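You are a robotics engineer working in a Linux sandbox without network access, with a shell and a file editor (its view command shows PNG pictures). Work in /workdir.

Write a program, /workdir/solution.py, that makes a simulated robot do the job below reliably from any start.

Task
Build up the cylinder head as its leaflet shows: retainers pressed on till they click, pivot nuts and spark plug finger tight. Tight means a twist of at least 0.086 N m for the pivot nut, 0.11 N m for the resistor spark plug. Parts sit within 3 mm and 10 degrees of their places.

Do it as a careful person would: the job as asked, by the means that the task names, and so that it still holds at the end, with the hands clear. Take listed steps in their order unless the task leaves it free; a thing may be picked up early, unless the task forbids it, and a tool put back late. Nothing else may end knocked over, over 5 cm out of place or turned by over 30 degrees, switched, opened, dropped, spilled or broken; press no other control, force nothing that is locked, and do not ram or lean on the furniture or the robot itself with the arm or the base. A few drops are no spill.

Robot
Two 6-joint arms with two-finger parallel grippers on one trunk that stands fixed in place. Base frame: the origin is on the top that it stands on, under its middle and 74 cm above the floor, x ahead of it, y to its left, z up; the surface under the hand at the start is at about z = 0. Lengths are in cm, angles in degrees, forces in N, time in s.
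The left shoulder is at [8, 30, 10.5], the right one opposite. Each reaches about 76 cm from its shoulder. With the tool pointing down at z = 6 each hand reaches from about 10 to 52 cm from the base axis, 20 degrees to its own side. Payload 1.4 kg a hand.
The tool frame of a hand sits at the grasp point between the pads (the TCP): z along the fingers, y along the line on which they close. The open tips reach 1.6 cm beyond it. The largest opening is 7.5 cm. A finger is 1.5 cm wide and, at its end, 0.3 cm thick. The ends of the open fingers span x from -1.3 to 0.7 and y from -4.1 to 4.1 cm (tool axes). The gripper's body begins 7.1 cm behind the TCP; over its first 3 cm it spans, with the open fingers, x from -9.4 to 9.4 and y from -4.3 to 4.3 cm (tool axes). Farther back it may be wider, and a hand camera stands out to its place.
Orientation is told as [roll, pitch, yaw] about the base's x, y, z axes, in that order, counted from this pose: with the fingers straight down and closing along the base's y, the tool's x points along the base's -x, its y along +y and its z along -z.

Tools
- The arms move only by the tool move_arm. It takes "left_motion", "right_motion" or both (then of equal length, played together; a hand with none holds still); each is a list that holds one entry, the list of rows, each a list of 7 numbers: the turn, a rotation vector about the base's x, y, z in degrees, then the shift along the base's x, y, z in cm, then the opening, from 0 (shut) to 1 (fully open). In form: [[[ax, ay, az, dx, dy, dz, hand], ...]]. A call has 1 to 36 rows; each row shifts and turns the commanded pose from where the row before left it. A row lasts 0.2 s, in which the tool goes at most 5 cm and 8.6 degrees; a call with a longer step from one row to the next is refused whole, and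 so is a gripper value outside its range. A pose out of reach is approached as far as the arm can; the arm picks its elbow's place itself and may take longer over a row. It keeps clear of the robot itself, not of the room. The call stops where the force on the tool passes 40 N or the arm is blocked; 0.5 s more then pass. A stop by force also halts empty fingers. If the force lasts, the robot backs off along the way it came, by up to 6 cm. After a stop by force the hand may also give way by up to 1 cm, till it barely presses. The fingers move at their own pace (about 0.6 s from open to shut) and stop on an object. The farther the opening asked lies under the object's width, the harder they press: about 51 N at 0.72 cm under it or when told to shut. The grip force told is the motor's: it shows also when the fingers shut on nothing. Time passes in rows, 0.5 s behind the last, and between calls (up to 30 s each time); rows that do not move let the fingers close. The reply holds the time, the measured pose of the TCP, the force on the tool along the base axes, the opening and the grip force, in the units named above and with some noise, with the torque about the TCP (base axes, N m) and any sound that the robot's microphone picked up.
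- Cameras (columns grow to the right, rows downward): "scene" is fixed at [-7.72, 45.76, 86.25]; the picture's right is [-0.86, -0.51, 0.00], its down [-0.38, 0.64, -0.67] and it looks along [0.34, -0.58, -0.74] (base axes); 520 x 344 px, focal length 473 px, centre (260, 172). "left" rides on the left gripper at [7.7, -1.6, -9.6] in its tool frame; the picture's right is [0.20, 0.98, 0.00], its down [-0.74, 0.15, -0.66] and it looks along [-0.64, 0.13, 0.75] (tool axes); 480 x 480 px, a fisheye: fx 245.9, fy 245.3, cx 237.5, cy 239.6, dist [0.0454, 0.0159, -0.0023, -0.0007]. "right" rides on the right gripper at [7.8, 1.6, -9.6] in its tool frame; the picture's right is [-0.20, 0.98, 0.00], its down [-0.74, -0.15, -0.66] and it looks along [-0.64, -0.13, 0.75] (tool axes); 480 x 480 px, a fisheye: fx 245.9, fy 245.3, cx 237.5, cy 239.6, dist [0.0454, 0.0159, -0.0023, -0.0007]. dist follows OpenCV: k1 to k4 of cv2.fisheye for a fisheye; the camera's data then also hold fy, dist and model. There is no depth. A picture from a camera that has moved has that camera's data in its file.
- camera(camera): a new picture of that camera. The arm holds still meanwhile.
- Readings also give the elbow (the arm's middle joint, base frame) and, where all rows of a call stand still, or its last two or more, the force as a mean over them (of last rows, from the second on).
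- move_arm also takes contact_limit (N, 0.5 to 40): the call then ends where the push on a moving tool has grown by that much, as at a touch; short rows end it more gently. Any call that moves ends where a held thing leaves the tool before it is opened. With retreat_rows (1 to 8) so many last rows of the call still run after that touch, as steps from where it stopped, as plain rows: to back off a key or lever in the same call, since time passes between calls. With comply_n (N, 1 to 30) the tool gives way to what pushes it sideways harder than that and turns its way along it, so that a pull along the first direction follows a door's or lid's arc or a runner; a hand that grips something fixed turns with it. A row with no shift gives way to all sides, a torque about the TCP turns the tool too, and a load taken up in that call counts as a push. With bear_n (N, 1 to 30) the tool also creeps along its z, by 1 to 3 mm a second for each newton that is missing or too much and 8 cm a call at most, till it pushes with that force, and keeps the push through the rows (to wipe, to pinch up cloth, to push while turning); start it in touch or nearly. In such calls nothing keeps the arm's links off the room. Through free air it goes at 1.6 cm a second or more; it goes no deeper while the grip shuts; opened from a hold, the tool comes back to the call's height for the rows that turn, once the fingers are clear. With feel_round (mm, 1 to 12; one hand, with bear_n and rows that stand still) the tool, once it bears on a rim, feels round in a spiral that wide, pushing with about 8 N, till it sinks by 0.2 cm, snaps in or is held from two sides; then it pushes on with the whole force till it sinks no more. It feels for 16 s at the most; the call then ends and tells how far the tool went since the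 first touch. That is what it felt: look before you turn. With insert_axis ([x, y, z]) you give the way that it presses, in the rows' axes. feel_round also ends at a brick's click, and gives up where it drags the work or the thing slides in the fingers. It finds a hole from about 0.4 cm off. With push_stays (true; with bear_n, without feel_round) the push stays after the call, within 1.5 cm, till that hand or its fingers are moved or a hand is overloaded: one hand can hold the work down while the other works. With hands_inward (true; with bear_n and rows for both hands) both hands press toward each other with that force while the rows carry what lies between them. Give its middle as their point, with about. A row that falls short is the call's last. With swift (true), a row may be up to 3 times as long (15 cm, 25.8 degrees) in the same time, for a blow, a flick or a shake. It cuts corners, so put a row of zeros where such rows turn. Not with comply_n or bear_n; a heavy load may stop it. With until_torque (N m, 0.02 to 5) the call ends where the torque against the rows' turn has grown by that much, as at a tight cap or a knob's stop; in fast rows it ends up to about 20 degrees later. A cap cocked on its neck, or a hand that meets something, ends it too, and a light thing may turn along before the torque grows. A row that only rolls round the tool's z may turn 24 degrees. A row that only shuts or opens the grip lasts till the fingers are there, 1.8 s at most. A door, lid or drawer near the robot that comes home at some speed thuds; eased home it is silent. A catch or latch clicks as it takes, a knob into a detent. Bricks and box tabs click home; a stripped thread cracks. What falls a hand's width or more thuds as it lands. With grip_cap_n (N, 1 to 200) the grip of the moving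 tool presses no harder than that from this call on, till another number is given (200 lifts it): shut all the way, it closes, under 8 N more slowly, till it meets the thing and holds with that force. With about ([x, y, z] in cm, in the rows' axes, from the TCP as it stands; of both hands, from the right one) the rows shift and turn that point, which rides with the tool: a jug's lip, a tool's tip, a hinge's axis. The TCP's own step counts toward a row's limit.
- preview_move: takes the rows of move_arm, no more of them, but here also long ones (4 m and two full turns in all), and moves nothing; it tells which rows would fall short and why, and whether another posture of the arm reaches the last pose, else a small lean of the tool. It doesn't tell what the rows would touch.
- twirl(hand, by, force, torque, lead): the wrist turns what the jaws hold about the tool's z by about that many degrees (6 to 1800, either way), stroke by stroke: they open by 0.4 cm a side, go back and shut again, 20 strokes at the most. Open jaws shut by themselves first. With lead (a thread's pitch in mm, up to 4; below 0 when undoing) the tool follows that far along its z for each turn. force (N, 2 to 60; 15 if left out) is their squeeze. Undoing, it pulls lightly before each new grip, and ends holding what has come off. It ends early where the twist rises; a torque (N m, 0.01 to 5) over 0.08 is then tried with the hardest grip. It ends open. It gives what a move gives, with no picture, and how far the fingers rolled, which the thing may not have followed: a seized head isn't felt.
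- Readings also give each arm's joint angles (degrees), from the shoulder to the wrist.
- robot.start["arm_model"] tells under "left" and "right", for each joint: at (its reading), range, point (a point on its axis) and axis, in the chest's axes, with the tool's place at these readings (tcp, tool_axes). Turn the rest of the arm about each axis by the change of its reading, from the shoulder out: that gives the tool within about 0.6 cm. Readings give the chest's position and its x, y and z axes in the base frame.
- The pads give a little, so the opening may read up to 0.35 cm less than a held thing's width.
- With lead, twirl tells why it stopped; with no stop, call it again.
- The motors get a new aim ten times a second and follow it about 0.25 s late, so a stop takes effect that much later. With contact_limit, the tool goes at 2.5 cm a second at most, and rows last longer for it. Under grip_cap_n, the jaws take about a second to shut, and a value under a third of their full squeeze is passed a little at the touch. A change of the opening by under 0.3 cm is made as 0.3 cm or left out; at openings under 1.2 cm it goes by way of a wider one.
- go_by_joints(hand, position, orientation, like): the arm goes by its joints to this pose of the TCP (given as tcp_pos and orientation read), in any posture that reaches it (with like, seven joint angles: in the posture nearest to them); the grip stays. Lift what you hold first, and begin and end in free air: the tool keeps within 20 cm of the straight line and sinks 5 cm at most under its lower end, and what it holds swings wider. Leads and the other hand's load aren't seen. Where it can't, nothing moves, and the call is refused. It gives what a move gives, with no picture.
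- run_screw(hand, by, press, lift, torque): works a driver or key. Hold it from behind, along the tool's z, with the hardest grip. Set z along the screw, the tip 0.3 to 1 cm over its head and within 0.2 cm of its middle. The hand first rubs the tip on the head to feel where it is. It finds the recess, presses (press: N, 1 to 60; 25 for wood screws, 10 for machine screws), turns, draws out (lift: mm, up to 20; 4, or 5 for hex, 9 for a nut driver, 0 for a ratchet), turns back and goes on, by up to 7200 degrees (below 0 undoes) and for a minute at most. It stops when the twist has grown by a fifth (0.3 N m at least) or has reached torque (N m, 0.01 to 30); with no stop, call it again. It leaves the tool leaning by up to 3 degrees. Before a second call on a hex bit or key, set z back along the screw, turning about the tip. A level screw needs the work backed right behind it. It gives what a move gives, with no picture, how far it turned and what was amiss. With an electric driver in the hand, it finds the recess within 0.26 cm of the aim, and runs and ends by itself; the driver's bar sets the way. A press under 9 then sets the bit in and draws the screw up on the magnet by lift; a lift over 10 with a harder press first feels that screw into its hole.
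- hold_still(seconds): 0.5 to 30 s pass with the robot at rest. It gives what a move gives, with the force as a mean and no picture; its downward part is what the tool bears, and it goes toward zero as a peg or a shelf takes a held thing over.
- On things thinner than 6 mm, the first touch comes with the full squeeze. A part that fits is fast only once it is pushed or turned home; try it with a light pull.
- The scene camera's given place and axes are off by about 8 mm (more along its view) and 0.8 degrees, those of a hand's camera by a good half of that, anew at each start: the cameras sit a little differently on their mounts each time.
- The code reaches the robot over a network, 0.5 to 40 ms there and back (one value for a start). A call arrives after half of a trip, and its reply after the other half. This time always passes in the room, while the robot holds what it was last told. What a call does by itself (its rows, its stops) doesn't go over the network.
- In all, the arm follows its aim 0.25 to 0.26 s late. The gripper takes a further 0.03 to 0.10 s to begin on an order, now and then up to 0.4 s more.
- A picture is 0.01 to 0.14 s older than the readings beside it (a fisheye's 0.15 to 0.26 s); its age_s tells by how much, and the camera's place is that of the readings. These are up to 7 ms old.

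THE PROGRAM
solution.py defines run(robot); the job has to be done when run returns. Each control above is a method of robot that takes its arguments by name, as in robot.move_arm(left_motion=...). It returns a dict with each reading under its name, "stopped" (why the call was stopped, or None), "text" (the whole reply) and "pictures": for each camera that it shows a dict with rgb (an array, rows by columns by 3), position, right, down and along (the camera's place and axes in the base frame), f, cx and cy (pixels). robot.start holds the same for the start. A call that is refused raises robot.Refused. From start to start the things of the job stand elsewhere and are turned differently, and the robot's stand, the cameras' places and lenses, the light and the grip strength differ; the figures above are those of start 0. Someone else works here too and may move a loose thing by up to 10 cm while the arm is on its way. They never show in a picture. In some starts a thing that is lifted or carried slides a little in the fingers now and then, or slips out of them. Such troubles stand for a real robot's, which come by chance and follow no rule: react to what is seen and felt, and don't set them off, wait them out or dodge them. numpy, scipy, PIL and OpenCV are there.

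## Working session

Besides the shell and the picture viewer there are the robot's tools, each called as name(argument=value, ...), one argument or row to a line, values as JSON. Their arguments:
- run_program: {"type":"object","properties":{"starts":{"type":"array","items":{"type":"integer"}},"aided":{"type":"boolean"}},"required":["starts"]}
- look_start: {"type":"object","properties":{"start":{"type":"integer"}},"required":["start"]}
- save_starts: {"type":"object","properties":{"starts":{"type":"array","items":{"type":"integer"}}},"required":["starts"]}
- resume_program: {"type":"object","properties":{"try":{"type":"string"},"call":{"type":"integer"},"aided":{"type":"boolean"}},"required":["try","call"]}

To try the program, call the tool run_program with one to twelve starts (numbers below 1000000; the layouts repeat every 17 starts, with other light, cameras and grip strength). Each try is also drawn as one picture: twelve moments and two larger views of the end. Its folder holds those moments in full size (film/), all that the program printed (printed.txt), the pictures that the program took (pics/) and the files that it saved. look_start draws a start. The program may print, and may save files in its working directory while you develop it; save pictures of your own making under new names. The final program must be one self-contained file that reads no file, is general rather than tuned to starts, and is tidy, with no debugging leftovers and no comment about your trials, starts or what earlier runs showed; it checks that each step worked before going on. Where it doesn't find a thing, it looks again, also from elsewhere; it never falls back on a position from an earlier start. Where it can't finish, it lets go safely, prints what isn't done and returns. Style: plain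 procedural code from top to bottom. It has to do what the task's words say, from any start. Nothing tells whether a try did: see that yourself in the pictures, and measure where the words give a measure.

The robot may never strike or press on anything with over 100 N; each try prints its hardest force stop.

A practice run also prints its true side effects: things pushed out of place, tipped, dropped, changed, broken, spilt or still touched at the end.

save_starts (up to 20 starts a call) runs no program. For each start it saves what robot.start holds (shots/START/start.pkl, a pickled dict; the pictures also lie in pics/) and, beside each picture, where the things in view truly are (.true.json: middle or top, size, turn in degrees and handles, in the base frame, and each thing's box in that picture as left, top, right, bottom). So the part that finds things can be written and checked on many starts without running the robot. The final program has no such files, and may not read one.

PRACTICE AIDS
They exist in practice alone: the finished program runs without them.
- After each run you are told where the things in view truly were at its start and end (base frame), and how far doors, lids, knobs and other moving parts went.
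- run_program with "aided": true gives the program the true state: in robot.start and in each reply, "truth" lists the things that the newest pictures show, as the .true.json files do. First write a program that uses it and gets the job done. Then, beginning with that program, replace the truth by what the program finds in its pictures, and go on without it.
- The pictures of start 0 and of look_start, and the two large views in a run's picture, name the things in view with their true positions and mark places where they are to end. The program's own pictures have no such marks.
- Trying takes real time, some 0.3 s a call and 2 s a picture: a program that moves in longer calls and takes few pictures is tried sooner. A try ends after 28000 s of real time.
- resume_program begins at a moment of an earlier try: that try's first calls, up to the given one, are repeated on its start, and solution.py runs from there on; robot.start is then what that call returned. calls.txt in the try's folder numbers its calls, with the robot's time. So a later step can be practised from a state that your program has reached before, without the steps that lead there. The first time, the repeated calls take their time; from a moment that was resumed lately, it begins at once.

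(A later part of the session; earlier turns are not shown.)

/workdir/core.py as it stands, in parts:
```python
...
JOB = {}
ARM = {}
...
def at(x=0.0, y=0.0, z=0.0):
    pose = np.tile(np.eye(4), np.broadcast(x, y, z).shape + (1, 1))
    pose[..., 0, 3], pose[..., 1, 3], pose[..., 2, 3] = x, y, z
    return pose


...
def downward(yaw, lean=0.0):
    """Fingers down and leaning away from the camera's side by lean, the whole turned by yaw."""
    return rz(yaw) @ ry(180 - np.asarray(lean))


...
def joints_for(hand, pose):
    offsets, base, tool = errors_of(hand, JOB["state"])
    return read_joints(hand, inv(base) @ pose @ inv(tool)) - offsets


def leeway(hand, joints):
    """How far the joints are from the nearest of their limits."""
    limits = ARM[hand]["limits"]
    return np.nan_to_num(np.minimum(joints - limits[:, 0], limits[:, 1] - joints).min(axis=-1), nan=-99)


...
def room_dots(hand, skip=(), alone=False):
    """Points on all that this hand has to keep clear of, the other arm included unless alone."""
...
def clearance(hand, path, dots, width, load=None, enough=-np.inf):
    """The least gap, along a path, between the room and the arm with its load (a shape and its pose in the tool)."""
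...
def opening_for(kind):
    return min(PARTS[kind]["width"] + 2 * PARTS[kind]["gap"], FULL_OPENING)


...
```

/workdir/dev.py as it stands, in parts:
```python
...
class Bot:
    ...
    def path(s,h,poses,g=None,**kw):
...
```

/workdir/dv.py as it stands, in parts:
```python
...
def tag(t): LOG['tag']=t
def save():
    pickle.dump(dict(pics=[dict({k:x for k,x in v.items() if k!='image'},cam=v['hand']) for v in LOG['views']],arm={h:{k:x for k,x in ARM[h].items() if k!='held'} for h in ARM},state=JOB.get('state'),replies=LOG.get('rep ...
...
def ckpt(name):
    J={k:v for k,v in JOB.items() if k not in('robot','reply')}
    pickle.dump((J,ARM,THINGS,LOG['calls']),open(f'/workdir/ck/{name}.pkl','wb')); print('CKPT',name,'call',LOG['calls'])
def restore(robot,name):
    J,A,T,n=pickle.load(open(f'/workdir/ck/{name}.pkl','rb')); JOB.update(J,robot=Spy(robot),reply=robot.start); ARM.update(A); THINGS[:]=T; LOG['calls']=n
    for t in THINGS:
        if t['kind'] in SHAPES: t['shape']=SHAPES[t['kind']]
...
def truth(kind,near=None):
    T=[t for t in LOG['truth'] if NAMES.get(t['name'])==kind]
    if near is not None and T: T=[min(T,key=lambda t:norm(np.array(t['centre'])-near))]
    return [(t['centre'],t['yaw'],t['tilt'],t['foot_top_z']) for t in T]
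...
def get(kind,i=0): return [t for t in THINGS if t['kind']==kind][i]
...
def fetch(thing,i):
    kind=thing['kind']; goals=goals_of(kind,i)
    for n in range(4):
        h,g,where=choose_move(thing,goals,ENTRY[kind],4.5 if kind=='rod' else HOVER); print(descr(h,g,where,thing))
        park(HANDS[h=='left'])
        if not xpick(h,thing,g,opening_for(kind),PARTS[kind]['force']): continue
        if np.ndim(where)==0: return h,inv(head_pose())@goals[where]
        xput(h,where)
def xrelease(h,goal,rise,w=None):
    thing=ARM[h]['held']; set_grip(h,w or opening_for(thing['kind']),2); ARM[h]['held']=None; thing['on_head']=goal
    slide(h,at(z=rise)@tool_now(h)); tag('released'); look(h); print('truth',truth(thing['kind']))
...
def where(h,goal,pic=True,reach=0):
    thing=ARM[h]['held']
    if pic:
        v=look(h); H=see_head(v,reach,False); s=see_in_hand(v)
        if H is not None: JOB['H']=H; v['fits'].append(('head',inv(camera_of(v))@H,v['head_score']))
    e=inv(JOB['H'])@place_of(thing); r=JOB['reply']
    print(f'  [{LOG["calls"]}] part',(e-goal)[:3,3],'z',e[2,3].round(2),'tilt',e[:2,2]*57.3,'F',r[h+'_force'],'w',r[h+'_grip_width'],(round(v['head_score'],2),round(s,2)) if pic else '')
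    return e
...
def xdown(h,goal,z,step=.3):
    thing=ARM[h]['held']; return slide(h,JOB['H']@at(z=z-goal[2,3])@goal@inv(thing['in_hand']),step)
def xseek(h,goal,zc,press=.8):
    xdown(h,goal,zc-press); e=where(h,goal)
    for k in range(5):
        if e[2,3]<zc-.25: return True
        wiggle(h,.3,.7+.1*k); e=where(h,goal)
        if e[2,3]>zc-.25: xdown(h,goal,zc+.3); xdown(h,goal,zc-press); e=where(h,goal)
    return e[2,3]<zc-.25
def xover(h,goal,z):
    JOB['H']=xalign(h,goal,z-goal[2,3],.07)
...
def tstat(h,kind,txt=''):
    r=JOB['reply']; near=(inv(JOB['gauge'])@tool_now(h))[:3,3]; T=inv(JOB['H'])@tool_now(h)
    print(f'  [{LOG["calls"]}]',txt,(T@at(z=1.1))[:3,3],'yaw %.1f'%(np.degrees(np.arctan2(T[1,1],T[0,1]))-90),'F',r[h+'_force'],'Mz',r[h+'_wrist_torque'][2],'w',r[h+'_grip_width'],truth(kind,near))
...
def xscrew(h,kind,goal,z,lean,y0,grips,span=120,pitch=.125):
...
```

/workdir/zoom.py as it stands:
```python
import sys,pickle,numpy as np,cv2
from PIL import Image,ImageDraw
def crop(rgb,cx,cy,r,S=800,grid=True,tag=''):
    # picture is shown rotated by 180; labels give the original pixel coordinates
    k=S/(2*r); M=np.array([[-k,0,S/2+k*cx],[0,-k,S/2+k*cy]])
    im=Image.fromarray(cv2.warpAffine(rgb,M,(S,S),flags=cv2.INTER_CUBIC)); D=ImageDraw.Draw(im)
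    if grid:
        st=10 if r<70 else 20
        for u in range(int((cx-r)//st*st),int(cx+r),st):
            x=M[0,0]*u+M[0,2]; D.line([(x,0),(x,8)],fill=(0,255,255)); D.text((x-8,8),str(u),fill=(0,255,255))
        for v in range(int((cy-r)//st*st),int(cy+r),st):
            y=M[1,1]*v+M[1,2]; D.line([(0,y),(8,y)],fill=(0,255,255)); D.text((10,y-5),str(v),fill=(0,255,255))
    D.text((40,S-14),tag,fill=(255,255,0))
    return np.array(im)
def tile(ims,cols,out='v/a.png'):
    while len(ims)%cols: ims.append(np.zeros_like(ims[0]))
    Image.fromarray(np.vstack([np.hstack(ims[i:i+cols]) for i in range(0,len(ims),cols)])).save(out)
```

```bash
cd /workdir && cat dv.py; cat solution.py
```

```text
"""development harness"""
import sys,pickle,time,copy,os
sys.path.insert(0,'/workdir')
import numpy as np, core
from core import *
np.set_printoptions(precision=2,suppress=True,linewidth=170)
NAMES={'push rod guide':'guide','valve spring':'spring','push rod':'rod','rocker arm':'rocker','spring retainer':'retainer','pivot nut':'nut','resistor spark plug':'plug','cylinder head leaflet':'leaflet'}
LOG=dict(views=[],calls=0,truth=None,verbose=False)
class Spy:
    def __init__(s,robot): s.robot=robot; s.start=robot.start; s.Refused=robot.Refused; LOG['truth']=robot.start.get('truth')
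    def __getattr__(s,n):
        def f(**k):
            r=getattr(s.robot,n)(**k); LOG['calls']+=1
            if r.get('truth'): LOG['truth']=r['truth']
            LOG.setdefault('replies',[]).append((n,{a:b for a,b in r.items() if a not in('pictures','truth','arm_model')},{h:ARM[h].get('command') for h in ARM}))
            if n!='camera':
                odd=[l for l in r['text'].split('\n') if not l.startswith(('left_','right_','chest','time_s','left joints','right joints','stops so'))]
                if odd: print('   !',LOG['calls'],n,odd)
            return r
        return f
_view_of=core.view_of
def view_of2(hand,picture):
    v=_view_of(hand,picture); v['tag']=LOG.get('tag',''); v['call']=LOG['calls']; v['truth']=LOG['truth']; v['state']=JOB['state'].copy(); v['mount']=ARM[hand].get('mount'); LOG['views'].append(v); return v
core.view_of=view_of2
def tag(t): LOG['tag']=t
def save():
    pickle.dump(dict(pics=[dict({k:x for k,x in v.items() if k!='image'},cam=v['hand']) for v in LOG['views']],arm={h:{k:x for k,x in ARM[h].items() if k!='held'} for h in ARM},state=JOB.get('state'),replies=LOG.get('replies')),open('data.pkl','wb'))
def true_part(t):
    k=NAMES[t['name']]; x,y,z=t['centre']; yaw=t['yaw']
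    if k=='guide': return at(x,y)@rz(yaw+90)@at(-1)
    if k=='rocker': return at(x,y)@rz(yaw+90)@at(.2)
    if k=='nut': return at(x,y,.75)@rz(yaw-90)@ry(90)@at(z=-1.15)
    if k=='plug': return at(x,y,.97)@rz(yaw-90)@ry(90)@at(z=-3.65)
    if k=='rod': return at(x,y,.4)
    if k=='leaflet': return at(x,y)@rz(yaw+90)
    return at(x,y)
LEAF=shape([(np.array([[x,y,z] for y in(-21,21) for x,z in ((-9.6,0),(0,26.5),(9.6,0))]),UNSEEN,UNSEEN)])
LEAF['dots']=np.array([[-9.6+9.6*t,y,26.5*t] for t in np.linspace(0,1,20) for y in np.linspace(-21,21,29)])
STAND=SHAPES['stand']
def aided_begin(robot):
    r=Spy(robot); begin(r); T=robot.start['truth']
    rods=np.mean([t['centre'] for t in T if t['name']=='push rod'],axis=0)
    JOB['state'][36:38]=rods[:2]-[4.1,-17.9]
    JOB['head']=dict(kind='head',shape=SHAPES['head'],on_head=np.eye(4)); THINGS.append(JOB['head'])
    THINGS.append(dict(kind='stand',shape=STAND,pose=at(*rods[:2])))
    for t in T:
        k=NAMES[t['name']]; THINGS.append(dict(kind=k,shape=LEAF if k=='leaflet' else SHAPES[k],pose=true_part(t)))
def ckpt(name):
    J={k:v for k,v in JOB.items() if k not in('robot','reply')}
    pickle.dump((J,ARM,THINGS,LOG['calls']),open(f'/workdir/ck/{name}.pkl','wb')); print('CKPT',name,'call',LOG['calls'])
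def restore(robot,name):
    J,A,T,n=pickle.load(open(f'/workdir/ck/{name}.pkl','rb')); JOB.update(J,robot=Spy(robot),reply=robot.start); ARM.update(A); THINGS[:]=T; LOG['calls']=n
    for t in THINGS:
        if t['kind'] in SHAPES: t['shape']=SHAPES[t['kind']]
def start_no(): return os.getcwd().split('start')[-1]
def truth(kind,near=None):
    T=[t for t in LOG['truth'] if NAMES.get(t['name'])==kind]
    if near is not None and T: T=[min(T,key=lambda t:norm(np.array(t['centre'])-near))]
    return [(t['centre'],t['yaw'],t['tilt'],t['foot_top_z']) for t in T]
def status(h,txt=''):
    r=JOB['reply']; print(f'  [{LOG["calls"]}]',txt,'on head',(inv(head_pose())@tool_now(h))[:3,3],'F',r[h+'_force'],'M',r[h+'_wrist_torque'],'w',r[h+'_grip_width'],r[h+'_grasp_force'],r['stopped'] or '')
def regauge():
    rods=[t['pose'][:3,3] for t in THINGS if t['kind']=='rod']; c=np.mean(rods,0)[:2]-[4.1,-17.9]
    G=head_pose()@at(*-c); JOB['gauge']=G
    for t in THINGS:
        if 'pose' in t: t['pose']=G@t['pose']
def get(kind,i=0): return [t for t in THINGS if t['kind']==kind][i]
def brief(T): return np.r_[to_step(T)]
def xalign(h,goal,lift,tol=.05):
    thing=ARM[h]['held']; tag('align')
    assert travel(h,head_pose()@at(z=lift+1)@goal@inv(thing['in_hand'])),'no way'
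    for k in range(3):
        v=look(h); H=see_head(v,6 if k==0 else 0); I=thing['in_hand']; s=see_in_hand(v); 
        print('  head',v['head_score'],'hand',s,(thing['in_hand']-I)[:3,3],'part on head',brief(inv(goal)@inv(H)@place_of(thing)))
        if k==2: break
        print('  settle',settle(h,H@at(z=lift)@goal@inv(thing['in_hand']),thing['in_hand'][:3,3],tol))
    return H

def offline(start):
    """set up the state from a saved start, with a perfect calibration"""
    d=pickle.load(open(f'/workdir/shots/{start}/start.pkl','rb')); import json
    T=json.load(open(f'/workdir/shots/{start}/pics/000_scene.true.json'))['things']
    JOB.update(reply=d,state=np.zeros(39)); THINGS.clear()
    for h in HANDS: learn_arm(h,d); ARM[h]['mount']=MOUNT[h]
    rods=np.mean([t['centre'] for t in T if t['name']=='push rod'],axis=0)
    JOB['state'][36:38]=rods[:2]-[4.1,-17.9]
    JOB['head']=dict(kind='head',shape=SHAPES['head'],on_head=np.eye(4)); THINGS.append(JOB['head'])
    THINGS.append(dict(kind='stand',shape=STAND,pose=at(*rods[:2])))
    for t in T:
        k=NAMES[t['name']]; THINGS.append(dict(kind=k,shape=LEAF if k=='leaflet' else SHAPES[k],pose=true_part(t)))
def descr(h,g,where,thing):
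    T=thing['pose']@g; z=T[:3,2]
    return f"{h} lean@pick {np.degrees(np.arccos(-z[2])):.0f} lean in part {np.degrees(np.arccos(-g[2,2])):.0f} -> "+(f'goal{where}' if np.ndim(where)==0 else str(where[:3,3].round()))
SEATS={'guide':[at(z=DECK)],'spring':[at(VALVE_X,y,DECK) for y in SIDES],'retainer':[at(VALVE_X,y,11.0) for y in SIDES],'rod':[at(ROD_X,y,3.8) for y in SIDES],'rocker':[at(0,y,12.05) for y in SIDES],'nut':[at(0,y,12.8) for y in SIDES],'plug':[at(PLUG_X,0,DECK-1.19)]}
ENTRY=dict(guide=5.9,spring=4.3,retainer=1.7,rod=6.8,rocker=2.0,nut=1.4,plug=1.6)
def goals_of(kind,i): return [head_pose()@SEATS[kind][i]@rz(a) for a in ([0] if kind in('guide','rocker') else ROUND)]
def xput(h,pose):
    thing=ARM[h]['held']; tag('put')
    assert travel(h,at(z=3)@pose@inv(thing['in_hand'])),'no way'
    slide(h,at(z=-.3)@pose@inv(thing['in_hand']),.5); status(h,'down'); print('   z',place_of(thing)[2,3]-pose[2,3])
    thing['pose']=at(*(place_of(thing)-pose)[:2,3])@pose; ARM[h]['held']=None
    set_grip(h,opening_for(thing['kind']),2); slide(h,at(z=3.5)@tool_now(h)); print('  seen',see_on_table(look(h),thing,6))
def fetch(thing,i):
    kind=thing['kind']; goals=goals_of(kind,i)
    for n in range(4):
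        h,g,where=choose_move(thing,goals,ENTRY[kind],4.5 if kind=='rod' else HOVER); print(descr(h,g,where,thing))
        park(HANDS[h=='left'])
        if not xpick(h,thing,g,opening_for(kind),PARTS[kind]['force']): continue
        if np.ndim(where)==0: return h,inv(head_pose())@goals[where]
        xput(h,where)
def xrelease(h,goal,rise,w=None):
    thing=ARM[h]['held']; set_grip(h,w or opening_for(thing['kind']),2); ARM[h]['held']=None; thing['on_head']=goal
    slide(h,at(z=rise)@tool_now(h)); tag('released'); look(h); print('truth',truth(thing['kind']))
def xstart(robot):
    aided_begin(robot)
    for h in HANDS: park(h)
    for h in HANDS:
        V=calibrate_arm(h,6); print(h,np.array([v['head_score'] for v in V])); park(h)
    regauge()
def load_run(run):
    D=pickle.load(open(f'/workdir/runs/{run}/data.pkl','rb')); ARM.update(D['arm']); JOB['state']=D['state']
    for h in ARM: ARM[h]['held']=None
    for p in D['pics']: p['image']=p['rgb'].astype(np.float32)
    return D['pics']
def where(h,goal,pic=True,reach=0):
    thing=ARM[h]['held']
    if pic:
        v=look(h); H=see_head(v,reach,False); s=see_in_hand(v)
        if H is not None: JOB['H']=H; v['fits'].append(('head',inv(camera_of(v))@H,v['head_score']))
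    e=inv(JOB['H'])@place_of(thing); r=JOB['reply']
    print(f'  [{LOG["calls"]}] part',(e-goal)[:3,3],'z',e[2,3].round(2),'tilt',e[:2,2]*57.3,'F',r[h+'_force'],'w',r[h+'_grip_width'],(round(v['head_score'],2),round(s,2)) if pic else '')
    return e
def wiggle(h,r0,r1,turns=3):
    c=ARM[h]['command']; t=np.linspace(0,1,33); a=2*np.pi*turns*t; r=r0+(r1-r0)*t
    C=list(at(r*np.cos(a),r*np.sin(a),0)@c)+[c,c]
    return send(h,C,[ARM[h]['grip']]*len(C))
def xdown(h,goal,z,step=.3):
    thing=ARM[h]['held']; return slide(h,JOB['H']@at(z=z-goal[2,3])@goal@inv(thing['in_hand']),step)
def xseek(h,goal,zc,press=.8):
    xdown(h,goal,zc-press); e=where(h,goal)
    for k in range(5):
        if e[2,3]<zc-.25: return True
        wiggle(h,.3,.7+.1*k); e=where(h,goal)
        if e[2,3]>zc-.25: xdown(h,goal,zc+.3); xdown(h,goal,zc-press); e=where(h,goal)
    return e[2,3]<zc-.25
def xover(h,goal,z):
    JOB['H']=xalign(h,goal,z-goal[2,3],.07)
def xpick(h,thing,g,opening,force=30,hover=3.5):
    tag('pick '+thing['kind'])
    assert travel(h,at(z=hover)@thing['pose']@g,opening),'no way'
    s=see_it(h,thing,25); print('  seen',s)
    if s<.4: print('MOVED'); retruth(thing,thing['pose'][:3,3]); return False
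    slide(h,at(z=2)@thing['pose']@g); s=see_it(h,thing,6); print('  seen',s,'settle',settle(h,at(z=2)@thing['pose']@g,tolerance=.12))
    if thing['kind']!='rod':
        low=carry(thing['pose']@g,hand_shape(round(opening,1))['corners'])[:,2].min()
        slide(h,at(z=-low-.7)@thing['pose']@g,.5); f=tip_height(h); status(h,f'touch {f:.2f} low {low:.2f}')
        thing['pose']=along_sight(h,thing['pose'],thing['pose'][2,3]+f); see_on_table(look(h),thing,4)
    slide(h,thing['pose']@g,.5); s=see_it(h,thing,4); print('  seen',s,'off',brief(inv(thing['pose']@g)@tool_now(h)))
    set_grip(h,0,4,grip_cap_n=force); status(h,'closed')
    I=inv(tool_now(h))@thing['pose']; e=inv(g)
    thing['in_hand']=at(*((I-e)[:3,3]*[1,0,1]))@e; ARM[h]['held']=thing; thing['gripped']=thing['in_hand']
    T=tool_now(h); ARM[h]['level']=rz(90-np.degrees(np.arctan2(T[1,1],T[0,1])))@T
    slide(h,at(z=4.2 if thing['kind']=='rod' else 3)@tool_now(h)); I=thing['in_hand']; s=see_in_hand(look(h)); print('  in hand',s,brief(thing['in_hand']@inv(I))[3:],(thing['in_hand']-I)[:3,3]); return True
def heard(): return 'heard' in JOB['reply']['text']
def xclick(h,goal):
    for z in (10,9,8,7,6,5):
        xdown(h,goal,z,.4); k=heard(); where(h,goal,False)
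        if k: break
    xdown(h,goal,10.9,.5)
def xfirst():
    h,goal=fetch(get('guide'),0); xover(h,goal,14.3); xdown(h,goal,12.9); where(h,goal)
    print(xseek(h,goal,12.35)); xdown(h,goal,8.0,.5); where(h,goal); xrelease(h,goal,7,7.4)
    for i in (0,1):
        h,goal=fetch(get('spring',i),i); xover(h,goal,12.7); xdown(h,goal,9.6,.5); where(h,goal)
        print(xseek(h,goal,9.1)); xdown(h,goal,8.0,.5); where(h,goal); xrelease(h,goal,4)
    for i in (0,1):
        h,goal=fetch(get('retainer',i),i); xover(h,goal,12.7); print(xseek(h,goal,12.3)); xclick(h,goal); xrelease(h,goal,4)

def jacobian(h,q,point=(0,0,0)):
    T=read_pose(h,q)@at(*point); P=read_pose(h,q+1e-3*np.eye(6))@at(*point)
    return np.array([np.r_[(p-T)[:3,3]/100,np.radians(to_step(p@inv(T))[3:])] for p in P]).T*1e3*57.2958
def retruth(thing,near):
    t=min((t for t in LOG['truth'] if NAMES.get(t['name'])==thing['kind']),key=lambda t:norm(np.array(t['centre'])-near)); thing['pose']=JOB['gauge']@true_part(t)

def see_it(h,thing,reach):
    v=look(h)
    if thing['kind']=='rod':
        st=get('stand'); old=st['pose']; print('  stand',see_on_table(v,st,reach),(st['pose']-old)[:3,3])
        y=min(ROD_HOLES,key=lambda y:norm((old@at(0,y)-thing['pose'])[:2,3])); thing['pose']=at(*(st['pose']@at(0,y,.4)-thing['pose'])[:3,3])@thing['pose']; reach=0
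    return see_on_table(v,thing,reach)
STIFF=np.array([1.4,1.4,1.4,.17,.17,.17])
def xpress(h,i):
    slide(h,at(z=-1.5)@tool_now(h),grip=1.15/7.5); g=inv(head_pose())@tool_now(h); g[:3,3]=0
    C=hand_shape(.8)['corners']; z=carry(g,C)[:,2]; p=C[z<z.min()+.1].mean(0)*[1,0,1]
    def P(z): return JOB['H']@at(VALVE_X,SIDES[i],z)@g@at(*-p)
    JOB['H']=see_head(look(h)); slide(h,P(13)); JOB['H']=see_head(look(h)); settle(h,P(13),p,.06); slide(h,P(11.8),.4); status(h,'touch')
    c=read_joints(h,ARM[h]['command']); J=jacobian(h,joints_now(h),p)
    for F in (5,10,15,20,25,30,35):
        dq=J[2]*-F/STIFF; C=read_pose(h,c+dq); send(h,list(between(ARM[h]['command'],C,4)),[ARM[h]['grip']]*4); status(h,F); e=inv(JOB['H'])@tool_now(h)@at(*p); print('    ',e[:3,3],brief(e@inv(g))[3:],dq)
        if heard(): break
    send(h,list(between(ARM[h]['command'],read_pose(h,c),8)),[ARM[h]['grip']]*8); slide(h,P(15.5))
def xfirst():
    h,goal=fetch(get('guide'),0); xover(h,goal,14.3); xdown(h,goal,12.9); where(h,goal)
    print(xseek(h,goal,12.35)); xdown(h,goal,8.0,.5); where(h,goal); xrelease(h,goal,7,7.4)
    for i in (0,1):
        h,goal=fetch(get('spring',i),i); xover(h,goal,12.7); xdown(h,goal,9.6,.5); where(h,goal)
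        print(xseek(h,goal,9.1)); xdown(h,goal,8.0,.5); where(h,goal); xrelease(h,goal,4)
    for i in (0,1):
        h,goal=fetch(get('retainer',i),i); xover(h,goal,12.7); print(xseek(h,goal,12.3)); xrelease(h,goal,3); xpress(h,i)
def xrods():
    for i in (0,1):
        h,goal=fetch(get('rod',i),i); xover(h,goal,10.6); print(truth('rod')); print(xseek(h,goal,10.05)); print(truth('rod'))
        for z in (7.5,5,3.8): xdown(h,goal,z,.4); where(h,goal); print(truth('rod'))
        xrelease(h,goal@at(z=-2.85),3)
def xrockers():
    for i in (0,1):
        h,goal=fetch(get('rocker',i),i); xover(h,goal,13.9); print(truth('rocker')); print(xseek(h,goal,13.5)); print(truth('rocker'))
        xdown(h,goal,11.7,.4); where(h,goal); print(truth('rocker')); xrelease(h,goal,3)

def tstat(h,kind,txt=''):
    r=JOB['reply']; near=(inv(JOB['gauge'])@tool_now(h))[:3,3]; T=inv(JOB['H'])@tool_now(h)
    print(f'  [{LOG["calls"]}]',txt,(T@at(z=1.1))[:3,3],'yaw %.1f'%(np.degrees(np.arctan2(T[1,1],T[0,1]))-90),'F',r[h+'_force'],'Mz',r[h+'_wrist_torque'][2],'w',r[h+'_grip_width'],truth(kind,near))
def xturn(h,axis,angle,sink=0,step=7,**k):
    """turn about the vertical through axis (world)"""
    n=int(abs(angle)/step)+1; t=np.arange(1,n+1)/n; T=ARM[h]['aim']
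    P=at(*axis[:2])@at(z=-sink*t)@rz(angle*t)@at(*-axis[:2])@T; ARM[h]['aim']=P[-1]; return follow(h,joints_for(h,P),**k)
def yaw_of(T): return np.degrees(np.arctan2(-T[0,1],T[1,1]))
def xscrew(h,kind,goal,z,lean,y0,grips,span=120,pitch=.125):
    pz=PARTS[kind]['pads'][2]+.1; op=opening_for(kind)
    def P(y,z): return JOB['H']@at(*goal[:2,3],z+pz)@downward(y,lean)@at(z=-1.15)
    assert travel(h,at(z=2)@P(y0,z),op); JOB['H']=see_head(look(h),6); settle(h,at(z=1)@P(y0,z)); slide(h,P(y0,z),.5)
    for n,g in enumerate(grips):
        set_grip(h,0,3,grip_cap_n=g); out=[]
        for k in range(span//30):
            Y=y0-30*k-np.arange(1,6)*6; z-=pitch/12; follow(h,joints_for(h,P(Y,z-.3))); r=JOB['reply']
            out.append(f"lag {yaw_of(inv(JOB['H'])@tool_now(h))-Y[-1]:.1f} Mz {r[h+'_wrist_torque'][2]} w {r[h+'_grip_width']} Fz {r[h+'_force'][2]}")
        print(LOG['calls'],n,g,' | '.join(out)); set_grip(h,op,1); follow(h,joints_for(h,P(np.arange(y0-span+7.5,y0+1,7.5),z)))
        look(h); print('     ',truth(kind,(inv(JOB['gauge'])@tool_now(h))[:3,3]),round(z,2)); z=max(z,goal[2,3])
import sys; sys.path.insert(0,'/workdir')
from dv import *
def run(robot):
    restore(robot,'2_rockers')
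    try:
        for kind,zo,zc in (('nut',14.4,13.9),):
            h,goal=fetch(get(kind,1),1); thing=ARM[h]['held']; xover(h,goal,zo); print(truth(kind)); xdown(h,goal,zc-1); where(h,goal); tstat(h,kind)
            xrelease(h,goal,2); tag('screw')
            xscrew(h,kind,goal,13.45,22,20,[12]*20+[20,20,35,35,60,60])
    finally: save()
```

View /workdir/start0/pics/000_scene.png

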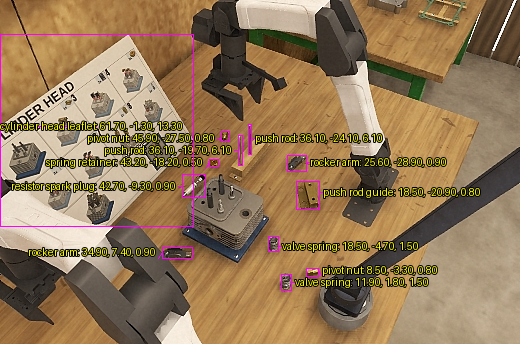

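```bash
cd /workdir && cat t_plan.py show.py; ls ck runs shots/0 shots/0/pics; cat shots/0/pics/000_scene.true.json | head -60
```

```text
from dv import *
for s in map(int,sys.argv[1:]):
    offline(s); print('start',s,JOB['state'][36:],len(THINGS))
    for kind in SEATS:
        for i,th in enumerate([t for t in THINGS if t['kind']==kind]):
            out=[];t0=time.time(); p0=th['pose'][:2,3].round()
            for n in range(4):
                m=choose_move(th,goals_of(kind,i),ENTRY[kind],4.5 if kind=='rod' else HOVER)
                if m is None: out.append('NONE'); break
                out.append(descr(*m,th))
                if np.ndim(m[2])==0: break
                th['pose']=m[2]
            th['on_head']=SEATS[kind][i]
            print('  ',kind,p0,out,round(time.time()-t0,1))
import sys,pickle,numpy as np
from core import *
from zoom import crop,tile
import cv2
def overlay(v,r=None,size=400,c=None):
    S=[]
    for k,pose,sc in v.get('fits',[]):
        scr=[(hand_shape(round(v['width'],1)),inv(v['mount']),.15)]
        S.append(edge_points(v,SHAPES[k],pose,scr,3)['pixels'])
    U=np.concatenate(S) if S else np.zeros((0,2))
    if c is None: c=U.mean(0) if len(U) else np.array([237,215])
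    r=r or (max(30,np.ptp(U,axis=0).max()*.8) if len(U) else 120)
    im=crop(v['rgb'],*c,r,size,False,f"{v.get('i','')} {v['tag']} {[round(float(f[2]),2) for f in v.get('fits',[])]} {v.get('head_score',0):.2f}"); k=size/2/r
    for u in U: cv2.circle(im,(int(16*(size/2-k*(u[0]-c[0]))),int(16*(size/2-k*(u[1]-c[1])))),12,(0,255,0),-1,cv2.LINE_AA,4)
    return im
if __name__=='__main__':
    P=pickle.load(open('runs/'+sys.argv[1]+'/data.pkl','rb'))['pics']
    for i,p in enumerate(P): p['i']=i
    ids=eval(sys.argv[2].replace('N',str(len(P)))); r=float(sys.argv[4]) if len(sys.argv)>4 else None; cols=int(sys.argv[3])
    tile([overlay(P[i],r,min(1500//cols,600),np.array([240,240]) if r and r>200 else None) for i in ids],cols)
ck:
0_cal.pkl
1_cal.pkl
1_guide.pkl
1_guide_over.pkl
2_guide.pkl
2_guide_over.pkl
2_ret.pkl
2_ret_over.pkl
2_rockers.pkl
2_rod_over.pkl
2_rods.pkl
2_spring0.pkl
2_spring1.pkl

runs:
002_start1
003_start0
004_start1
005_start0
005_start6
006_start16
007_start1
008_start1
008_start2
009_start16
009_start3
010_start0
010_start1
011_start1
012_start1
013_start1
014_start1
014_start2
015_start2
016_start2
017_start2
018_start2
019_start2
020_start2
021_start2
022_start2
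023_start2

shots/0:
pics
start.pkl

shots/0/pics:
000_left.json
000_left.png
000_left.true.json
000_right.json
000_right.png
000_right.true.json
000_scene.json
000_scene.png
000_scene.true.json
{"time_s": 0.0, "things": [{"name": "push rod guide", "centre": [18.5, -20.9, 0.8], "size": [6.6, 4.0, 1.6], "yaw": 128.0, "tilt": 0, "foot_top_z": [0.0, 1.7], "box": [296, 181, 319, 209]}, {"name": "valve spring", "centre": [11.9, 1.8, 1.5], "size": [2.1, 2.1, 3.0], "yaw": 93.0, "tilt": 0, "foot_top_z": [0.0, 3.0], "box": [281, 274, 291, 290]}, {"name": "push rod", "centre": [36.1, -19.7, 6.1], "size": [0.6, 0.6, 11.5], "yaw": -90.0, "tilt": 2, "foot_top_z": [0.4, 11.9], "box": [238, 135, 242, 165]}, {"name": "rocker arm", "centre": [34.9, 7.4, 0.9], "size": [1.9, 6.2, 1.7], "yaw": -61.0, "tilt": 0, "foot_top_z": [0.0, 1.7], "box": [162, 247, 192, 258]}, {"name": "valve spring", "centre": [18.5, -4.7, 1.5], "size": [2.1, 2.1, 3.0], "yaw": -126.0, "tilt": 0, "foot_top_z": [0.0, 3.0], "box": [268, 236, 278, 251]}, {"name": "push rod", "centre": [36.1, -24.1, 6.1], "size": [0.6, 0.6, 11.5], "yaw": -90.0, "tilt": 2, "foot_top_z": [0.4, 11.9], "box": [248, 124, 251, 154]}, {"name": "rocker arm", "centre": [25.6, -28.9, 0.9], "size": [1.9, 6.2, 1.7], "yaw": -12.0, "tilt": 0, "foot_top_z": [0.0, 1.7], "box": [287, 155, 306, 171]}, {"name": "spring retainer", "centre": [43.2, -18.2, 0.5], "size": [2.2, 2.2, 0.9], "yaw": 29.0, "tilt": 0, "foot_top_z": [0.0, 0.9], "box": [209, 159, 218, 166]}, {"name": "pivot nut", "centre": [8.5, -3.3, 0.8], "size": [1.7, 1.5, 2.3], "yaw": 129.0, "tilt": 90, "foot_top_z": [0.0, 1.5], "box": [306, 268, 318, 276]}, {"name": "spring retainer", "centre": [37.0, 14.4, 0.5], "size": [2.2, 2.2, 0.9], "yaw": -1.0, "tilt": 0, "foot_top_z": [0.0, 0.9]}, {"name": "pivot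 nut", "centre": [45.9, -27.5, 0.8], "size": [1.7, 1.5, 2.3], "yaw": 19.0, "tilt": 90, "foot_top_z": [0.0, 1.5], "box": [221, 131, 229, 141]}, {"name": "resistor spark plug", "centre": [42.7, -9.3, 0.9], "size": [2.2, 2.0, 7.3], "yaw": -6.0, "tilt": 91, "foot_top_z": [-0.6, 2.4], "box": [182, 174, 205, 197]}, {"name": "cylinder head leaflet", "centre": [61.7, -1.3, 13.3], "size": [42.0, 19.3, 26.5], "yaw": -89.0, "tilt": 0, "foot_top_z": [0.0, 26.5], "box": [0, 34, 193, 226]}]}
```

```bash
cd /workdir && cat > solution.py <<'EOF'
import sys; sys.path.insert(0,'/workdir')
from dv import *
def run(robot):
    restore(robot,'2_rockers')
    try:
        kind='plug'
        h,goal=fetch(get(kind,0),0); thing=ARM[h]['held']; xover(h,goal,9.0); print(truth(kind))
        print(xseek(h,goal,8.42)); print(truth(kind)); xdown(h,goal,7.0); e=where(h,goal); tstat(h,kind)
        xrelease(h,goal,2); tag('screw')
        for lean in (0,10,20,30):
            Y=np.arange(-180,180,5); 
            P=JOB['H']@at(*goal[:2,3],10.5)@downward(Y,lean)@at(z=-1.15); q=joints_for(h,P); d=room_dots(h,[thing]+[],alone=True)
            ok=[y for y,j in zip(Y,q) if leeway(h,j)>2 and clearance(h,j[None],d,opening_for(kind))>.2]; print(lean,ok)
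        ckpt('2_plug')
    finally: save()
EOF
```

```text
(no output)
```

resume_program(
  try="021_start2",
  call=351,
  aided=true,
)

```text
start 2: the program ran to its end; ended at 551 s after 33 calls; force stops 0; side effects: none; picture: runs/024_start2/film.png
truly, at the start (base frame, cm): push rod guide middle [19.4, 1.0, 0.8], turned -97.0 degrees; valve spring middle [41.3, 31.9, 1.5], turned -130.0 degrees; push rod middle [41.1, -9.7, 6.1], turned -90.0 degrees; rocker arm middle [54.4, -15.9, 0.9], turned -11.0 degrees; valve spring middle [47.4, 3.1, 1.5], turned -11.0 degrees; push rod middle [41.1, -14.1, 6.1], turned -90.0 degrees; rocker arm middle [22.3, 16.6, 0.9], turned -42.0 degrees; spring retainer middle [34.7, 20.8, 0.5], turned -170.0 degrees; pivot nut middle [36.6, -4.4, 0.8], turned 9.0 degrees; spring retainer middle [41.1, 18.3, 0.5], turned 123.0 degrees; pivot nut middle [49.6, -4.2, 0.8], turned 124.0 degrees; resistor spark plug middle [24.2, -3.5, 0.9], turned 33.0 degrees; cylinder head leaflet middle [65.4, 13.9, 13.3], turned -82.0 degrees
truly, at the end (base frame, cm): push rod guide middle [38.0, 6.0, 9.3], turned -91.0 degrees; valve spring middle [34.5, 3.9, 10.0], turned -131.0 degrees; push rod middle [39.0, 3.9, 6.7], turned -74.0 degrees; rocker arm middle [36.9, 3.8, 13.0], turned -90.0 degrees; valve spring middle [34.4, 8.1, 10.0], turned 65.0 degrees; rocker arm middle [36.9, 8.1, 13.0], turned -91.0 degrees; spring retainer middle [34.5, 3.9, 11.6], turned -173.0 degrees; pivot nut middle [36.6, -4.4, 0.8], turned 9.0 degrees; spring retainer middle [34.5, 8.1, 11.6], turned 124.0 degrees; pivot nut middle [49.6, -4.2, 0.8], turned 124.0 degrees; resistor spark plug middle [29.8, 6.0, 11.5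], turned 168.0 degrees; cylinder head leaflet middle [65.4, 13.9, 13.3], turned -82.0 degrees
d 0.537412943720534 [0.01 0.02 0.01] part on head [0.11 0.21 1.72 0.23 0.43 0.27]
  settle [-0.03  0.02 -0.06]
  head 0.5796989290195919 hand 0.5897642403597501 [-0.01 -0.12 -0.  ] part on head [ 0.06 -0.12  1.82 -0.92 -0.01 -0.32]
[([29.7, 5.9, 12.8], 164.0, 1, [9.2, 16.5])]
  [379] part [0.04 0.02 0.41] z 7.64 tilt [0.78 0.76] F [-1.0, -0.8, 1.1] w 2.09 (np.float64(0.6), np.float64(0.6))
True
[([29.8, 6.0, 11.5], 169.0, 0, [7.8, 15.1])]
  [381] part [-0.06  0.04  0.19] z 7.42 tilt [-2.39 -4.19] F [0.6, -2.4, 4.4] w 2.09 (np.float64(0.54), np.float64(0.6))
  [381]  [-7.33 -0.07  9.94] yaw 74.6 F [0.6, -2.4, 4.4] Mz 0.02 w 2.09 [([29.8, 6.0, 11.5], 168.0, 0, [7.8, 15.1])]
truth [([29.8, 6.0, 11.5], 168.0, 0, [7.8, 15.1])]
0 [np.int64(-180), np.int64(-60), np.int64(-55), np.int64(-50), np.int64(-45), np.int64(-40), np.int64(-35), np.int64(-30), np.int64(145), np.int64(150), np.int64(155), np.int64(160), np.int64(165), np.int64(170), np.int64(175)]
10 [np.int64(-30), np.int64(-25), np.int64(-20), np.int64(-15), np.int64(-10), np.int64(-5), np.int64(0), np.int64(5), np.int64(10), np.int64(15), np.int64(20), np.int64(25), np.int64(30), np.int64(35), np.int64(40), np.int64(45), np.int64(50), np.int64(55), np.int64(60), np.int64(65), np.int64(70), np.int64(75), np.int64(80), np.int64(85), np.int64(90), np.int64(95), np.int64(100), np.int64(105), np.int64(110), np.int64(115), np.int64(120), np.int64(125), np.int64(130), np.int64(135), np.int64(140), np.int64(145)]
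20 [np.int64(-25), np.int64(-20), np.int64(-15), np.int64(-10), np.int64(-5), np.int64(0), np.int64(5), np.int64(10), np.int64(15), np.int64(20), np.int64(25), np.int64(30), np.int64(35), np.int64(40), np.int64(45), np.int64(50), np.int64(55), np.int64(60), np.int64(65), np.int64(70), np.int64(75), np.int64(80), np.int64(85), np.int64(90), np.int64(95), np.int64(100), np.int64(105), np.int64(110), np.int64(115), np.int64(120), np.int64(125), np.int64(130), np.int64(135), np.int64(140), np.int64(145)]
30 [np.int64(-25), np.int64(-20), np.int64(-15), np.int64(-10), np.int64(-5), np.int64(0), np.int64(5), np.int64(10), np.int64(15), np.int64(20), np.int64(25), np.int64(30), np.int64(35), np.int64(40), np.int64(45), np.int64(50), np.int64(55), np.int64(60), np.int64(65), np.int64(70), np.int64(75), np.int64(80), np.int64(85), np.int64(90), np.int64(95), np.int64(100), np.int64(105), np.int64(110), np.int64(115), np.int64(120), np.int64(125), np.int64(130), np.int64(135), np.int64(140)]
CKPT 2_plug call 384
```

```bash
cd /workdir && cat > solution.py <<'EOF'
import sys; sys.path.insert(0,'/workdir')
from dv import *
def run(robot):
    restore(robot,'2_rockers')
    try:
        kind='plug'
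        h,goal=fetch(get(kind,0),0); thing=ARM[h]['held']; xover(h,goal,9.0); print(truth(kind))
        print(xseek(h,goal,8.42)); print(truth(kind)); xdown(h,goal,7.0); e=where(h,goal); tstat(h,kind)
        xrelease(h,goal,6); tag('screw')
        xscrew(h,kind,goal,7.75,15,110,[30]*20)
    finally: save()
EOF
```

```text
(no output)
```

resume_program(
  try="021_start2",
  call=351,
  aided=true,
)

```text
start 2: the program ran to its end; ended at 858 s after 199 calls; force stops 0; side effects: none; picture: runs/025_start2/film.png
truly, at the start (base frame, cm): push rod guide middle [19.4, 1.0, 0.8], turned -97.0 degrees; valve spring middle [41.3, 31.9, 1.5], turned -130.0 degrees; push rod middle [41.1, -9.7, 6.1], turned -90.0 degrees; rocker arm middle [54.4, -15.9, 0.9], turned -11.0 degrees; valve spring middle [47.4, 3.1, 1.5], turned -11.0 degrees; push rod middle [41.1, -14.1, 6.1], turned -90.0 degrees; rocker arm middle [22.3, 16.6, 0.9], turned -42.0 degrees; spring retainer middle [34.7, 20.8, 0.5], turned -170.0 degrees; pivot nut middle [36.6, -4.4, 0.8], turned 9.0 degrees; spring retainer middle [41.1, 18.3, 0.5], turned 123.0 degrees; pivot nut middle [49.6, -4.2, 0.8], turned 124.0 degrees; resistor spark plug middle [24.2, -3.5, 0.9], turned 33.0 degrees; cylinder head leaflet middle [65.4, 13.9, 13.3], turned -82.0 degrees
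truly, at the end (base frame, cm): push rod guide middle [38.0, 6.0, 9.3], turned -91.0 degrees; valve spring middle [34.5, 3.9, 10.0], turned -131.0 degrees; push rod middle [39.0, 3.9, 6.7], turned -74.0 degrees; rocker arm middle [36.9, 3.8, 13.0], turned -90.0 degrees; valve spring middle [34.4, 8.1, 10.0], turned 65.0 degrees; rocker arm middle [36.9, 8.1, 13.0], turned -92.0 degrees; spring retainer middle [34.5, 3.9, 11.6], turned -173.0 degrees; pivot nut middle [36.6, -4.4, 0.8], turned 9.0 degrees; spring retainer middle [34.5, 8.1, 11.6], turned 124.0 degrees; pivot nut middle [49.6, -4.2, 0.8], turned 124.0 degrees; resistor spark plug middle [29.8, 6.0, 11.0], turned 164.0 degrees; cylinder head leaflet middle [65.4, 13.9, 13.3], turned -82.0 degrees
 w 1.8 Fz 1.5
      [([29.8, 6.0, 11.1], -69.0, 0, [7.5, 14.8])] 7.42
459 8 30 lag 0.7 Mz 0.07 w 1.82 Fz 2.2 | lag 0.8 Mz 0.02 w 1.82 Fz 2.2 | lag 0.7 Mz 0.05 w 1.82 Fz 0.7 | lag 0.8 Mz 0.0 w 1.82 Fz 0.0
      [([29.8, 6.0, 11.1], 171.0, 0, [7.4, 14.7])] 7.37
467 9 30 lag 0.8 Mz 0.02 w 1.82 Fz 1.3 | lag 1.0 Mz 0.05 w 1.82 Fz 0.3 | lag 0.9 Mz 0.04 w 1.82 Fz 0.1 | lag 0.7 Mz 0.08 w 1.82 Fz -0.5
      [([29.8, 6.0, 11.0], 51.0, 0, [7.4, 14.7])] 7.33
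475 10 30 lag 0.9 Mz 0.04 w 1.8 Fz 2.2 | lag 0.9 Mz 0.01 w 1.8 Fz 2.2 | lag 0.8 Mz 0.09 w 1.8 Fz -0.2 | lag 0.8 Mz 0.03 w 1.8 Fz -0.6
      [([29.8, 6.0, 11.0], -69.0, 0, [7.4, 14.7])] 7.29
483 11 30 lag 0.8 Mz 0.06 w 1.82 Fz 1.8 | lag 0.8 Mz 0.06 w 1.82 Fz 0.6 | lag 1.0 Mz 0.04 w 1.82 Fz -0.6 | lag 1.8 Mz 0.18 w 1.82 Fz 0.1
      [([29.8, 6.0, 11.0], 172.0, 0, [7.3, 14.6])] 7.25
491 12 30 lag 3.4 Mz 0.43 w 2.04 Fz 0.3 | lag 0.6 Mz -0.04 w 1.9 Fz 0.8 | lag 3.2 Mz 0.32 w 2.04 Fz 0.6 | lag 1.0 Mz 0.12 w 1.8 Fz 1.2
      [([29.8, 6.0, 11.0], 164.0, 0, [7.3, 14.6])] 7.21
499 13 30 lag 3.3 Mz 0.32 w 2.04 Fz 3.5 | lag 0.4 Mz -0.08 w 1.9 Fz -0.9 | lag 3.2 Mz 0.32 w 2.04 Fz 0.3 | lag 1.2 Mz 0.15 w 1.82 Fz 0.2
      [([29.8, 6.0, 11.0], 164.0, 0, [7.3, 14.6])] 7.19
507 14 30 lag 3.1 Mz 0.34 w 2.04 Fz 1.6 | lag 0.4 Mz -0.04 w 1.9 Fz 1.3 | lag 2.8 Mz 0.4 w 2.04 Fz 0.3 | lag 1.2 Mz 0.06 w 1.82 Fz -0.3
      [([29.8, 6.0, 11.0], 164.0, 0, [7.3, 14.6])] 7.19
515 15 30 lag 2.8 Mz 0.37 w 2.04 Fz 2.3 | lag 0.4 Mz -0.06 w 1.9 Fz 0.5 | lag 2.9 Mz 0.35 w 2.04 Fz -0.7 | lag 0.9 Mz -0.02 w 1.82 Fz 0.8
      [([29.8, 6.0, 11.0], 164.0, 0, [7.3, 14.6])] 7.19
523 16 30 lag 2.8 Mz 0.33 w 2.04 Fz 4.1 | lag 0.9 Mz -0.07 w 1.9 Fz 0.0 | lag 2.9 Mz 0.38 w 2.04 Fz -0.8 | lag 1.1 Mz 0.06 w 1.8 Fz 0.7
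      [([29.8, 6.0, 11.0], 164.0, 0, [7.3, 14.6])] 7.19
531 17 30 lag 3.1 Mz 0.33 w 2.04 Fz 3.1 | lag 0.4 Mz -0.05 w 1.87 Fz 0.0 | lag 2.8 Mz 0.36 w 1.94 Fz 0.5 | lag 0.9 Mz 0.12 w 0.77 Fz -0.6
      [([29.8, 6.0, 11.0], 164.0, 0, [7.3, 14.6])] 7.19
539 18 30 lag 3.4 Mz 0.33 w 2.04 Fz 1.7 | lag 0.5 Mz -0.03 w 1.85 Fz 0.2 | lag 3.5 Mz 0.42 w 1.92 Fz 0.2 | lag 0.7 Mz 0.12 w 0.74 Fz -0.7
      [([29.8, 6.0, 11.0], 164.0, 0, [7.3, 14.6])] 7.19
   ! 547 move_arm ['stopped in row 5 (right hand): the held thing left the tool; the commanded pose is now the measured one']
547 19 30 lag 3.2 Mz 0.33 w 2.04 Fz 2.5 | lag 0.6 Mz -0.1 w 1.9 Fz 0.3 | lag 2.9 Mz 0.34 w 2.02 Fz 0.2 | lag 2.4 Mz 0.0 w 0.74 Fz 1.0
      [([29.8, 6.0, 11.0], 164.0, 0, [7.3, 14.6])] 7.19
```

```bash
cd /workdir
rm -f v/a.png; python3 -c "
import cv2,numpy as np
I=[cv2.imread(f'shots/{i}/pics/000_scene.png') for i in range(12)]
import pickle
I=[pickle.load(open(f'shots/{i}/start.pkl','rb'))['pictures']['scene']['rgb'][:,:,::-1] for i in range(12)]
cv2.imwrite('v/a.png',np.vstack([np.hstack(I[k*3:k*3+3]) for k in range(4)]))"
```

```text
(no output)
```

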